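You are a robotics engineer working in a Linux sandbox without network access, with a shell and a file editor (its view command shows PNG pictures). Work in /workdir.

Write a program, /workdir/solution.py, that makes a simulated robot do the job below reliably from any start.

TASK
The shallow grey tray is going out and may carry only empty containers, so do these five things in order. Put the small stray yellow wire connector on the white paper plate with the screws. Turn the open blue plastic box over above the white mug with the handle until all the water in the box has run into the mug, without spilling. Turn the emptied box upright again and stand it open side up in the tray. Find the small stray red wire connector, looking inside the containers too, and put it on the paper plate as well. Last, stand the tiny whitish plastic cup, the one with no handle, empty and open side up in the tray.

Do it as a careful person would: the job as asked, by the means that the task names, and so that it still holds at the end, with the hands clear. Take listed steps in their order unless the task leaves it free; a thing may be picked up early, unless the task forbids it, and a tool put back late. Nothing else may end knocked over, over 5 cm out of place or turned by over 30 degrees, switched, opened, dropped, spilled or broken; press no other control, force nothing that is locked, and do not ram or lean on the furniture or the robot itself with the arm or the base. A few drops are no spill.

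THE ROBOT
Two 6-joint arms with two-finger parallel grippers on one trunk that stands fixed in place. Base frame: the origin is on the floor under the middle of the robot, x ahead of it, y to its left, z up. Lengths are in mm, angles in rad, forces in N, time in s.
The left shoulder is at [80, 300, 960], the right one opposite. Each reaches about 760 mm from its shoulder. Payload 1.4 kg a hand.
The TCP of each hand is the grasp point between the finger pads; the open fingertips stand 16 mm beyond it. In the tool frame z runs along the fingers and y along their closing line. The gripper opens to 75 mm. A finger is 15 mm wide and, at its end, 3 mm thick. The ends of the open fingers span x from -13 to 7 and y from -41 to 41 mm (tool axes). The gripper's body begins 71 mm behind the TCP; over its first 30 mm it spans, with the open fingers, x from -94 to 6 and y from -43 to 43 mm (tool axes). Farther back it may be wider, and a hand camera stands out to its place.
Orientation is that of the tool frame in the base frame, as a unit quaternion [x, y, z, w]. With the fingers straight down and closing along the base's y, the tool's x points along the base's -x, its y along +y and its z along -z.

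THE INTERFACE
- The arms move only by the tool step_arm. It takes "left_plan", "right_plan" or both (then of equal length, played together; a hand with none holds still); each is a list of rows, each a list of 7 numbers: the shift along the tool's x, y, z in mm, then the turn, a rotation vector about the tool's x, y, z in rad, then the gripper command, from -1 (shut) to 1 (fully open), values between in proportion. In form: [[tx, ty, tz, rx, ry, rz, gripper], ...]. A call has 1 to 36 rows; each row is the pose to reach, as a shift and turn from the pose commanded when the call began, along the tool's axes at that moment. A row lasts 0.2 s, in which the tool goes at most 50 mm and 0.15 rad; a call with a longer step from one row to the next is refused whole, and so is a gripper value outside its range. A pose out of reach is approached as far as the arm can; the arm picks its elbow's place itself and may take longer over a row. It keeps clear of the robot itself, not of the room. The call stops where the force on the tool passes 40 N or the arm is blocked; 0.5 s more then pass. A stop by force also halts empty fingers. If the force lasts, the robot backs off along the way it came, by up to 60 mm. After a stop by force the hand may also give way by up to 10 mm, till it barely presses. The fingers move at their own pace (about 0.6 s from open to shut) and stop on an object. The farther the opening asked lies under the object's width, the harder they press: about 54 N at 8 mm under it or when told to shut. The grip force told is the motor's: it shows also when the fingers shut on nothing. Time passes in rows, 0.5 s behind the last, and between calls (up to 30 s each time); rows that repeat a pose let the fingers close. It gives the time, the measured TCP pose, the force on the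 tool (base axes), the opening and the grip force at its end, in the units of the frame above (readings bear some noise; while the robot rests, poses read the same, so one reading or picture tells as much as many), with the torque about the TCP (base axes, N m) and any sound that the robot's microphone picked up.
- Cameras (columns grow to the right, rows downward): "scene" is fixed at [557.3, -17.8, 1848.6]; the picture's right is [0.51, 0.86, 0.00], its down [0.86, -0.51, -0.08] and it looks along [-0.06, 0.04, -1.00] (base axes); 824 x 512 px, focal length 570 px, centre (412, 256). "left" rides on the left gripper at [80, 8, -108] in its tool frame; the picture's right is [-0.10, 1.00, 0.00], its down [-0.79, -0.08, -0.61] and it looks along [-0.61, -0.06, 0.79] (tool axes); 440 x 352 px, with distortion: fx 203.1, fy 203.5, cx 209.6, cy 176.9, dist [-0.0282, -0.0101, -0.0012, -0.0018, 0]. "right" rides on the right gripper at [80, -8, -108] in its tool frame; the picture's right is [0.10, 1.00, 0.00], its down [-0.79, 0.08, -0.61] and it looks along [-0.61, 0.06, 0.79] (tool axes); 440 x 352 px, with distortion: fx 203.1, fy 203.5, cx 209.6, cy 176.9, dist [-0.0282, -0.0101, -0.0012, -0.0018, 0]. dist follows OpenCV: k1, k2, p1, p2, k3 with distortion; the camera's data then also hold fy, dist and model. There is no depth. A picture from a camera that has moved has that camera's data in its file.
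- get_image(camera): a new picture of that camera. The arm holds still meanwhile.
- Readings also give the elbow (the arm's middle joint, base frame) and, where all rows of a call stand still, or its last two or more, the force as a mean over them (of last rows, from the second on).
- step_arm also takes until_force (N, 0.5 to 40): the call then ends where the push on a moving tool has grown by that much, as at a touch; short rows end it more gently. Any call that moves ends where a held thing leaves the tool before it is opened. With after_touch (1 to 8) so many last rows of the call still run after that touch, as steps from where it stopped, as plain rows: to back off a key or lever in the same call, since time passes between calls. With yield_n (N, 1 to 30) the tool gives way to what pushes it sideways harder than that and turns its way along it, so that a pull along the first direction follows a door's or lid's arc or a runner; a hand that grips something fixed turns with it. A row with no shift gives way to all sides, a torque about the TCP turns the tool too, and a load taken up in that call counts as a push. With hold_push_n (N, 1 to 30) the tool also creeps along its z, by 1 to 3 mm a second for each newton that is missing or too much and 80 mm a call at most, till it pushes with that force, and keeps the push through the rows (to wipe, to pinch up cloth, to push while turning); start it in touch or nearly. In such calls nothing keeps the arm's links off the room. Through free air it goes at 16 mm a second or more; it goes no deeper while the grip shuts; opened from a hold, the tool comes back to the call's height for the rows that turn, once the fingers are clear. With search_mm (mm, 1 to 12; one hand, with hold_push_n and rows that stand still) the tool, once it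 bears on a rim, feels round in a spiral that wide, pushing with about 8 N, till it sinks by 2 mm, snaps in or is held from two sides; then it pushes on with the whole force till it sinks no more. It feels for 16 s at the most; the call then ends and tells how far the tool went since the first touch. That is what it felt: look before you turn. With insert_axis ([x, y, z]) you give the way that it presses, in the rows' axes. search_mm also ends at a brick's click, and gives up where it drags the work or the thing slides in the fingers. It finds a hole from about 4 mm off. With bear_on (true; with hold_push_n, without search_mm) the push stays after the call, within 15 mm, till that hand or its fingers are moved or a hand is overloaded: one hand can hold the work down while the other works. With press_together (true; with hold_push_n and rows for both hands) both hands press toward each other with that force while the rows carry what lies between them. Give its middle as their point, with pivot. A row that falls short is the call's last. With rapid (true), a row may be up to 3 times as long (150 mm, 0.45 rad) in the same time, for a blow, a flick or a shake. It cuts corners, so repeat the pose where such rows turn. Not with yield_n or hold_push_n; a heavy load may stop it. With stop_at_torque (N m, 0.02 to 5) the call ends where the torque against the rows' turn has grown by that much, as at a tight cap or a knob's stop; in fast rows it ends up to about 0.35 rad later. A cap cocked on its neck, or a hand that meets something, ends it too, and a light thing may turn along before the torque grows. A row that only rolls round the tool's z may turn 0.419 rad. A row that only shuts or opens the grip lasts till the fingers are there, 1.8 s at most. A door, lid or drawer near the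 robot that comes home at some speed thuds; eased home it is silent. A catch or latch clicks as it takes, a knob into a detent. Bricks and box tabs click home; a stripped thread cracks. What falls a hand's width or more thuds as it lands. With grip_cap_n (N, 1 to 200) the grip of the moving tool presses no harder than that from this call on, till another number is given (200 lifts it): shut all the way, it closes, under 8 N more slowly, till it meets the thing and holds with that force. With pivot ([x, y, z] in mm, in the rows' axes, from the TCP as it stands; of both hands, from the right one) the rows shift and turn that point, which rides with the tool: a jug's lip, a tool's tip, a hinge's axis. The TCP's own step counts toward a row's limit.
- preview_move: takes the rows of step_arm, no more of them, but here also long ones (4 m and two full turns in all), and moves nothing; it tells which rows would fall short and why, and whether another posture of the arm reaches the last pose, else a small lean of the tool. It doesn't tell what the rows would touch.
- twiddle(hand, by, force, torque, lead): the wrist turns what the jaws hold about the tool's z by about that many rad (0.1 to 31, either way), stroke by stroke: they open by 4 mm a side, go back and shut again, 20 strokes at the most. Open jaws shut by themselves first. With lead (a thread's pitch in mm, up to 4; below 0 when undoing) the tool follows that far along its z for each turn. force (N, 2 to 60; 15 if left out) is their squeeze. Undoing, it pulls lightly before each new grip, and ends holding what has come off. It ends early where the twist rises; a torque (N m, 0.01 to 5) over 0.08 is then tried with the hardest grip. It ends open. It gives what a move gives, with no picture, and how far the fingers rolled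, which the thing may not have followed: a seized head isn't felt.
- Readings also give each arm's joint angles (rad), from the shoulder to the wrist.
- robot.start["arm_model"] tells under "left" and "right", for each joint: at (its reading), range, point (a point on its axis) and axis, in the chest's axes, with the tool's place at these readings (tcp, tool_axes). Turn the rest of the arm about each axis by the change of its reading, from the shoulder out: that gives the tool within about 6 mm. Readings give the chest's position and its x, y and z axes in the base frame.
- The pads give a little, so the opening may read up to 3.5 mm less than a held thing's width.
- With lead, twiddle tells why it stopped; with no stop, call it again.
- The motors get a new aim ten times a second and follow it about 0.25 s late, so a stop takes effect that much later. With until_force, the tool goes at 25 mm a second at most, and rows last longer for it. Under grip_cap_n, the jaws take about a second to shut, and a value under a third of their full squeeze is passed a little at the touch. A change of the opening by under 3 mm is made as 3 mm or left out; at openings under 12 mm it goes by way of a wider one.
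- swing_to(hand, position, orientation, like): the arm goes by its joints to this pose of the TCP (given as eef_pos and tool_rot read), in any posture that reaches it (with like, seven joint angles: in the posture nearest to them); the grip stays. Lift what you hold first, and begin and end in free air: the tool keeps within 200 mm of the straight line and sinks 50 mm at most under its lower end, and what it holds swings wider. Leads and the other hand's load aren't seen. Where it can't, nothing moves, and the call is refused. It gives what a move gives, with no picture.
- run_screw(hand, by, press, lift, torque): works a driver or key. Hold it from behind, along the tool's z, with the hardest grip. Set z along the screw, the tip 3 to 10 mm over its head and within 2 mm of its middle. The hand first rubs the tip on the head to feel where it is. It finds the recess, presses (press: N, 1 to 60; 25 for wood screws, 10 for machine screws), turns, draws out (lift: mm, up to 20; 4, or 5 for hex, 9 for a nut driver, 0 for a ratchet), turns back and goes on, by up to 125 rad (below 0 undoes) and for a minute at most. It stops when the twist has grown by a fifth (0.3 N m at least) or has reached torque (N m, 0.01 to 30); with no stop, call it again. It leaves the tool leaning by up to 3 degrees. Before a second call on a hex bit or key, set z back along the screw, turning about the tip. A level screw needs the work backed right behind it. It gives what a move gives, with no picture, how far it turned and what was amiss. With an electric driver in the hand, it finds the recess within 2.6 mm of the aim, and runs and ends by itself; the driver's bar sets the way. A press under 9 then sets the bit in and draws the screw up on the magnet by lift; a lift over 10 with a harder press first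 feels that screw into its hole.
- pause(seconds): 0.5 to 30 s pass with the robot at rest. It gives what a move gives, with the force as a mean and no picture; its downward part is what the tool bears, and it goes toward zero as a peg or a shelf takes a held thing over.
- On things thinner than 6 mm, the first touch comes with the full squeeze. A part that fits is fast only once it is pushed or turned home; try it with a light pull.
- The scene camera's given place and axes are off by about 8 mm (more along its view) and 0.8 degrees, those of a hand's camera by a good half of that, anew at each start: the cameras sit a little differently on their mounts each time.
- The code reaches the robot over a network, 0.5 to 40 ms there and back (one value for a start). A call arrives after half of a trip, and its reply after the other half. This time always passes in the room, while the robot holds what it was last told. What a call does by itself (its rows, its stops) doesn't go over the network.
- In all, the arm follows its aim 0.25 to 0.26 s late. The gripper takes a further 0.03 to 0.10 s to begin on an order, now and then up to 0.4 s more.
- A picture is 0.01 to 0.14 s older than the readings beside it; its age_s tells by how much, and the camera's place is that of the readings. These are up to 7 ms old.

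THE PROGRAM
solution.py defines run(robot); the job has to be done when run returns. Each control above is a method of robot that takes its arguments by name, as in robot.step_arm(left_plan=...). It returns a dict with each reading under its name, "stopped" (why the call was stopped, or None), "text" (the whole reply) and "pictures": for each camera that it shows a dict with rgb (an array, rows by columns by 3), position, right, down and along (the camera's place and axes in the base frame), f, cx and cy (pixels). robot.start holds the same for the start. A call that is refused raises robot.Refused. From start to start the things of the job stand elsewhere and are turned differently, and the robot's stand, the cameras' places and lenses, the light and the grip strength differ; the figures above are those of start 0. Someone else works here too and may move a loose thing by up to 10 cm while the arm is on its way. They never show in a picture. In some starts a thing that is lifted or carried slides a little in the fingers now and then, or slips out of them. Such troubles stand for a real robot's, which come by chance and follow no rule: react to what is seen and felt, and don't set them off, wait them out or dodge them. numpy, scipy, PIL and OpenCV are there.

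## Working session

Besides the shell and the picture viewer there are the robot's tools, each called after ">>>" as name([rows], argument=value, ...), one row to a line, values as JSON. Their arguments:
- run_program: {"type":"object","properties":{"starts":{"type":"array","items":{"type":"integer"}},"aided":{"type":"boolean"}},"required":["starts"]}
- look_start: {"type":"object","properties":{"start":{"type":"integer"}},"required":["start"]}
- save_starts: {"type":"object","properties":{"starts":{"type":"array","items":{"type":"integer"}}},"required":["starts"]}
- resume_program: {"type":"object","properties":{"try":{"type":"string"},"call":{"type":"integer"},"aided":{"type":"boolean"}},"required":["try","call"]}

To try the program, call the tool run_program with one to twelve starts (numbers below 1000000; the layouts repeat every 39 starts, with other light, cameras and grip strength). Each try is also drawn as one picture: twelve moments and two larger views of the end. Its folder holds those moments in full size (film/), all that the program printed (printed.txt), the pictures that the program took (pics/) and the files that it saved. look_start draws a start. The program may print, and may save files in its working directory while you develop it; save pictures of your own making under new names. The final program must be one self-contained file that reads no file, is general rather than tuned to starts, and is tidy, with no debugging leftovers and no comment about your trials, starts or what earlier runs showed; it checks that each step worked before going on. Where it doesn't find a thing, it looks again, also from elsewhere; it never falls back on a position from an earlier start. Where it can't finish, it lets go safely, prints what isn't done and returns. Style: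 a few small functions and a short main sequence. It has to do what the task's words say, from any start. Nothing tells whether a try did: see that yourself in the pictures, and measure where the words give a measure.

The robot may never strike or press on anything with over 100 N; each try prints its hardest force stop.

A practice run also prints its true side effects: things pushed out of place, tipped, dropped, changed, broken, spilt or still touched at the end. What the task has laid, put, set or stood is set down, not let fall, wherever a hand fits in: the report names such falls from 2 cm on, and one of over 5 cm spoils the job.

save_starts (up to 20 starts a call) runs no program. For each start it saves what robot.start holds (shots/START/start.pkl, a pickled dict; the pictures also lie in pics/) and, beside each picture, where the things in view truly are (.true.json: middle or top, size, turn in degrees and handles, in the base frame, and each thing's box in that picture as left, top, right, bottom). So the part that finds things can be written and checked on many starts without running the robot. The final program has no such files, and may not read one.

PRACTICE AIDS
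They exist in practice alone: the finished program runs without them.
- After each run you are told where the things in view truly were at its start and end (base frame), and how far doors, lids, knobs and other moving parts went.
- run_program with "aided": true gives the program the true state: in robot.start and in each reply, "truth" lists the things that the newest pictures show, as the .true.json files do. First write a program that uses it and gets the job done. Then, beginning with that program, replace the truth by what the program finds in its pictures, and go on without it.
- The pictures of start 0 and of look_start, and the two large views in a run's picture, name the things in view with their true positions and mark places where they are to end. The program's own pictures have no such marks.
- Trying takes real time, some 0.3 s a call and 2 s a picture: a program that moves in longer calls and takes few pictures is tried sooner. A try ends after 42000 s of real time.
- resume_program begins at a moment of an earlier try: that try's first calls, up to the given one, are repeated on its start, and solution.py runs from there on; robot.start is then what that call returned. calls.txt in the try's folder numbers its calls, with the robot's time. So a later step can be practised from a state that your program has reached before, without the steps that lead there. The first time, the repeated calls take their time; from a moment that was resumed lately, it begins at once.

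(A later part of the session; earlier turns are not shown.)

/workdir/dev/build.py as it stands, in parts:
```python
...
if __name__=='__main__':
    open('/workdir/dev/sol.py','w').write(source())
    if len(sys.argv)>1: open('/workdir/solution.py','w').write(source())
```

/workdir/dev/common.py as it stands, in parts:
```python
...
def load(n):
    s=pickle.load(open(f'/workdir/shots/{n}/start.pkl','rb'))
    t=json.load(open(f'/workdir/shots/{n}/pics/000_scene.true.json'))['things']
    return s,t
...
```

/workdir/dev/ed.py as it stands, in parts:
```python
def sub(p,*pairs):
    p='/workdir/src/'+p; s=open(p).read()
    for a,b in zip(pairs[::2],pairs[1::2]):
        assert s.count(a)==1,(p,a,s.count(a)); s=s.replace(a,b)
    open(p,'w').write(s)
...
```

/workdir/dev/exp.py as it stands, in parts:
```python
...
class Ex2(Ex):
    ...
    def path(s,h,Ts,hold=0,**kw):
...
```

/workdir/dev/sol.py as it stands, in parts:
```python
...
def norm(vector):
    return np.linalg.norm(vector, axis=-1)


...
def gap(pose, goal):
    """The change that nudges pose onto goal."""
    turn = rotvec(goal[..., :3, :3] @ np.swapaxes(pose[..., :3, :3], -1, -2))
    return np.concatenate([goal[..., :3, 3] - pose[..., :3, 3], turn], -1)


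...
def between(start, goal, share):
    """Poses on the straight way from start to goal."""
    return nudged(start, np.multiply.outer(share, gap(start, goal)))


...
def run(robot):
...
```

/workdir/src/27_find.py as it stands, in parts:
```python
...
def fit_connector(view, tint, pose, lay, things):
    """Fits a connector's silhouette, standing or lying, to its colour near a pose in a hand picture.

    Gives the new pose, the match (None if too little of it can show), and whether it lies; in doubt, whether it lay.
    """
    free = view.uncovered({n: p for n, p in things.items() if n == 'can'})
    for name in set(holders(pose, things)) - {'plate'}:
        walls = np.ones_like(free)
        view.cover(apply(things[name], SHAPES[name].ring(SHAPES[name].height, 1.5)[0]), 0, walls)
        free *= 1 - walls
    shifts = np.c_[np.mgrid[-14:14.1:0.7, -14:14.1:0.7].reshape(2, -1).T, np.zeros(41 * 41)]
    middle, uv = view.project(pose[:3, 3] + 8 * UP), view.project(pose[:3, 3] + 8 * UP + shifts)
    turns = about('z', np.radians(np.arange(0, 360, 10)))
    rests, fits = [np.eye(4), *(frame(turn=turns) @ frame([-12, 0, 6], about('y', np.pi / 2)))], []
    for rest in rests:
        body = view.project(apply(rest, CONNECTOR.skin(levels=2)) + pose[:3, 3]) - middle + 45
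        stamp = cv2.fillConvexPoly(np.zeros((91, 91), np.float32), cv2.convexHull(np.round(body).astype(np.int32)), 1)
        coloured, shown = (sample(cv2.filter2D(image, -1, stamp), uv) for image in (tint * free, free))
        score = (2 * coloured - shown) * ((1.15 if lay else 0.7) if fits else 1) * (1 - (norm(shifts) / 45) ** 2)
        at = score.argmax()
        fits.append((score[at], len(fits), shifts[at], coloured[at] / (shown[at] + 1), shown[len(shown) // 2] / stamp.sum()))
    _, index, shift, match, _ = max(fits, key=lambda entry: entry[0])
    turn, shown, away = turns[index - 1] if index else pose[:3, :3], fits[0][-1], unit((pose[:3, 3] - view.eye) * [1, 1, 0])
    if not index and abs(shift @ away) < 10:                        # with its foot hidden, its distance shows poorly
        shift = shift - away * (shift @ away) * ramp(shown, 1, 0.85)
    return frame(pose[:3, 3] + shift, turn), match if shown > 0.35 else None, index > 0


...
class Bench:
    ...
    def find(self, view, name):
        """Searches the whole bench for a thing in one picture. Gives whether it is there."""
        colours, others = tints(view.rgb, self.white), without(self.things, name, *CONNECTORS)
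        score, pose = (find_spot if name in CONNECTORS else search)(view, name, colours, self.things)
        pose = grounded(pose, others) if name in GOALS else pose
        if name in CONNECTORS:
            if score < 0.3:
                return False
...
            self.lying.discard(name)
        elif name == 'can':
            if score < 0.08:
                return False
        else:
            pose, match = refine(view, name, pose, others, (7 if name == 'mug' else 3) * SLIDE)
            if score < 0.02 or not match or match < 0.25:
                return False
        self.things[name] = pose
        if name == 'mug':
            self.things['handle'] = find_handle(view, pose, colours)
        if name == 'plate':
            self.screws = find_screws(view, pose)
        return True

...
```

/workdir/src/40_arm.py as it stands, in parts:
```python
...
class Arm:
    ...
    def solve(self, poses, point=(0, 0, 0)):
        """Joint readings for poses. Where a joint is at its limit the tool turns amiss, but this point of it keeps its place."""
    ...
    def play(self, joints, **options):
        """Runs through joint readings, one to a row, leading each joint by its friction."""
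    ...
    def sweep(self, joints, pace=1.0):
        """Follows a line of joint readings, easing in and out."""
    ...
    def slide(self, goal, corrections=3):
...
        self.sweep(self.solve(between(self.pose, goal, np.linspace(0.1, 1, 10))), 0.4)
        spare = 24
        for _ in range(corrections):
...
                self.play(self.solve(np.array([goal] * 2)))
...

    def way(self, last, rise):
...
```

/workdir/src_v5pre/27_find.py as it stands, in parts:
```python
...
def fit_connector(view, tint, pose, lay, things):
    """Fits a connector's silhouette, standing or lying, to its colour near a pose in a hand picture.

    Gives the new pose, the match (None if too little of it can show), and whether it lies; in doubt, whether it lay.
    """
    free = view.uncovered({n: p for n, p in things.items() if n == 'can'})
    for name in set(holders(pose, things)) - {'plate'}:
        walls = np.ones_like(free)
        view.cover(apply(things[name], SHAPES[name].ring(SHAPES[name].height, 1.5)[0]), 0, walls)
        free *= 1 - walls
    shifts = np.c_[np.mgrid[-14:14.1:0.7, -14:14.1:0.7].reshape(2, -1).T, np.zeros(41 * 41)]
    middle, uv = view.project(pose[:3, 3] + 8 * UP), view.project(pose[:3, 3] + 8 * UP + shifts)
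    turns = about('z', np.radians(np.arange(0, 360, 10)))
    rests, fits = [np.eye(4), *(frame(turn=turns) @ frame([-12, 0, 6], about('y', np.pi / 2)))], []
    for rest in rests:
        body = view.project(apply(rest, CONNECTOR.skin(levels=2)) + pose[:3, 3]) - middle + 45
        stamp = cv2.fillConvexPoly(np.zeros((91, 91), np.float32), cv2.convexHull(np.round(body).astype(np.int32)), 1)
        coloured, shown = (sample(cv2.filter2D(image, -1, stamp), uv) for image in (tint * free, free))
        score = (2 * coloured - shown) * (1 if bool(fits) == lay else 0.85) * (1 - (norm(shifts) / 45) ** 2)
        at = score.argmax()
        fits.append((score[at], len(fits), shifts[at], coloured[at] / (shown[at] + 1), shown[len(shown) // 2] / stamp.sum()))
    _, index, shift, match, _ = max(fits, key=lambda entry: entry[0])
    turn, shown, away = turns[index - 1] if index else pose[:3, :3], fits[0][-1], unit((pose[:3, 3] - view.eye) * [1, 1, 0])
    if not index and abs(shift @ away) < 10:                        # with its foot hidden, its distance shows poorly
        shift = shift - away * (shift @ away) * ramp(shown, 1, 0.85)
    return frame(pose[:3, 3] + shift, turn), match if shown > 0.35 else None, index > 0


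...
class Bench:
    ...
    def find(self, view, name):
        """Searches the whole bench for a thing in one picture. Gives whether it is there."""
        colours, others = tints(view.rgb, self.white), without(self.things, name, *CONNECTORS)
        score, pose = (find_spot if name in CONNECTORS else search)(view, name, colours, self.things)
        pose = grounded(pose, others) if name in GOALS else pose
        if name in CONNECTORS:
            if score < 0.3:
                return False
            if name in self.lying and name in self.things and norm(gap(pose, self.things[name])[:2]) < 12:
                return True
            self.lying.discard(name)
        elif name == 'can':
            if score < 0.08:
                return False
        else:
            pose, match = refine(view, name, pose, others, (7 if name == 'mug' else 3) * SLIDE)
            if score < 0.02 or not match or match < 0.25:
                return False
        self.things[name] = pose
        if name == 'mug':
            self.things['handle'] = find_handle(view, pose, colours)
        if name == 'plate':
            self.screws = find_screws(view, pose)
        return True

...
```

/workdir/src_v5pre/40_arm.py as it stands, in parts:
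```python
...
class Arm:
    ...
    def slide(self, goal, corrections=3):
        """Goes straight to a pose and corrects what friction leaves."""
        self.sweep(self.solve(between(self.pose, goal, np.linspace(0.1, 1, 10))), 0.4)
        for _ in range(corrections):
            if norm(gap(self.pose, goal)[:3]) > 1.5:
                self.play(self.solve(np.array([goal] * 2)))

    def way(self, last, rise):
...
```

```bash
cd /workdir/dev; cat > /tmp/e1.py <<'EOF'
import sys; sys.path.insert(0,'/workdir/dev')
from ed import *
sub('27_find.py',
"(1 if bool(fits) == lay else 0.85)","((1.15 if lay else 0.7) if fits else 1)",
"""            if name in self.lying and name in self.things and norm(gap(pose, self.things[name])[:2]) < 12:
                return True
""","""            if name in self.things and norm(gap(pose, self.things[name])[:2]) < (12 if name in self.lying else 7):
                return True                                         # a hand may have seen its place better
""")
sub('40_arm.py',
'''        """Goes straight to a pose and corrects what friction leaves."""
        self.sweep(self.solve(between(self.pose, goal, np.linspace(0.1, 1, 10))), 0.4)
        for _ in range(corrections):
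            if norm(gap(self.pose, goal)[:3]) > 1.5:
                self.play(self.solve(np.array([goal] * 2)))
''','''        """Goes straight to a pose and corrects what friction leaves, but does not push on against an obstacle."""
        self.sweep(self.solve(between(self.pose, goal, np.linspace(0.1, 1, 10))), 0.4)
        spare = 24
        for _ in range(corrections):
            miss = norm(gap(self.pose, goal)[:3])
            if 1.5 < miss < spare:
                self.play(self.solve(np.array([goal] * 2)))
            spare -= miss
''')
EOF
python3 /tmp/e1.py; python3 build.py
cat > /tmp/misses.py <<'EOF'
import sys,glob,pickle; sys.path.insert(0,'/workdir/dev')
import numpy as np
# size of successive 2-row corrections in logged runs
tot=[]
for f in sorted(glob.glob('/workdir/runs/02[0-7]*/log.pkl')):
    L=pickle.load(open(f,'rb')); run=[]
    for k,kw,r in L:
        if k=='step_arm':
            p=kw.get('left_plan') or kw.get('right_plan')
            if len(p)==2 and p[0]==p[1] or len(p)==2: run.append(np.linalg.norm(p[-1][:3])); continue
        if k=='mark': continue
        if run: tot.append((sum(run),f.split('/')[3],np.round(run,1))); run=[]
tot.sort(key=lambda e:-e[0]); print(len(tot))
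for t in tot[:25]: print(t)
print(np.percentile([t[0] for t in tot],[50,90,99]))
EOF
python3 /tmp/misses.py
```

```text
273
(np.float64(80.8581455748441), '027_start2224', array([27.1, 26.6, 27.2]))
(np.float64(58.380792342496065), '024_start5020', array([19.5, 19.5, 19.4]))
(np.float64(35.923469858813114), '027_start2236', array([17.2, 12.2,  6.6]))
(np.float64(34.08703513471721), '021_start2012', array([ 9.1, 12.3, 12.7]))
(np.float64(31.52670460526543), '026_start2227', array([ 9.4,  9.2, 12.9]))
(np.float64(31.252440956073812), '024_start4994', array([ 8.1,  5.9, 17.3]))
(np.float64(31.232463776049315), '022_start2122', array([ 7.6, 15. ,  8.6]))
(np.float64(29.28823404929058), '027_start2221', array([13.4,  9.7,  6.2]))
(np.float64(28.904754149818075), '027_start2236', array([ 7.9,  9.2, 11.8]))
(np.float64(28.34069562725695), '026_start2206', array([ 4.5, 16.1,  7.7]))
(np.float64(27.23308922365878), '022_start2101', array([ 5.3, 13.8,  8.1]))
(np.float64(26.85540361734501), '024_start4994', array([ 7.8, 12.2,  6.9]))
(np.float64(26.8046460517505), '026_start2209', array([ 9.5, 10. ,  7.2]))
(np.float64(26.671262344511796), '026_start2200', array([ 7.4, 10.9,  8.4]))
(np.float64(26.52221007872827), '022_start2125', array([ 6.2, 12.5,  7.8]))
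(np.float64(26.486145256192216), '026_start2212', array([ 7.2, 11.1,  8.2]))
(np.float64(26.37117773400825), '027_start2224', array([ 4.5, 15.3,  6.6]))
(np.float64(26.14865070408187), '027_start2233', array([16.5,  3.2,  6.4]))
(np.float64(26.14386628787771), '022_start2101', array([ 6.1, 15.5,  4.6]))
(np.float64(26.137239004516992), '027_start2233', array([ 5.5,  8.5, 12.2]))
(np.float64(26.072293835743363), '026_start2221', array([10.2,  9.8,  6.1]))
(np.float64(25.98258795375061), '026_start2218', array([10.5, 10. ,  5.5]))
(np.float64(25.55396295789033), '026_start2218', array([12.6,  7.8,  5.2]))
(np.float64(25.344495007526895), '021_start2012', array([ 5.1, 14.8,  5.5]))
(np.float64(24.77944769053503), '027_start2221', array([ 6.8, 15.6,  2.4]))
[ 9.07450769 23.94948385 34.60123686]
```

```bash
cat > /tmp/misses.py <<'EOF'
import sys,glob,pickle; sys.path.insert(0,'/workdir/dev')
import numpy as np
tot=[]
for f in sorted(glob.glob('/workdir/runs/02[0-7]*/log.pkl')):
    L=pickle.load(open(f,'rb')); run=[]; last=None
    for k,kw,r in L:
        if k=='mark': continue
        if k=='step_arm':
            side='left' if 'left_plan' in kw else 'right'; p=kw[side+'_plan']; pos=np.array(r[side+'_eef_pos'])
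            if len(p)==2: run.append(last); last=pos; continue
        if run:
            m=[np.linalg.norm(x-last) for x in run]; tot.append((round(sum(m),1),f.split('/')[3],np.round(m,1))); run=[]
        if k=='step_arm': last=pos
tot.sort(key=lambda e:-e[0]); print(len(tot))
for t in tot[:12]: print(t)
print(np.percentile([t[0] for t in tot],[50,90,99]))
EOF
python3 /tmp/misses.py; cd /workdir; grep -h " slide" runs/02[4-7]*/trace.txt | sed 's/.*slide (\([^)]*\)).*/\1/' | python3 -c "
import sys,numpy as np
a=np.array([list(map(float,l.split())) for l in sys.stdin]); n=np.linalg.norm(a,axis=1); print(len(n),np.percentile(n,[50,75,90,99]))"
```

```text
273
(np.float64(85.7), '027_start2224', array([27.9, 28.9, 29. ]))
(np.float64(18.1), '021_start2012', array([ 1.4, 13.2,  3.6]))
(np.float64(17.7), '027_start2221', array([6.5, 7.2, 3.9]))
(np.float64(17.0), '021_start2021', array([4.5, 6.1, 6.5]))
(np.float64(15.2), '022_start2101', array([3.4, 6. , 5.9]))
(np.float64(15.2), '024_start4994', array([5.1, 4. , 6.1]))
(np.float64(15.1), '027_start2236', array([4.9, 2.8, 7.4]))
(np.float64(15.0), '021_start2012', array([3.7, 4.6, 6.8]))
(np.float64(14.4), '027_start2221', array([1.8, 6.3, 6.3]))
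(np.float64(14.3), '027_start2236', array([6.1, 4.1, 4.1]))
(np.float64(14.0), '027_start2224', array([2.9, 5.5, 5.6]))
(np.float64(13.4), '022_start2107', array([2.7, 1.4, 9.3]))
[ 5.    11.38  17.196]
614 [ 1.48660687  2.96688985  5.57305946 10.75773567]
```

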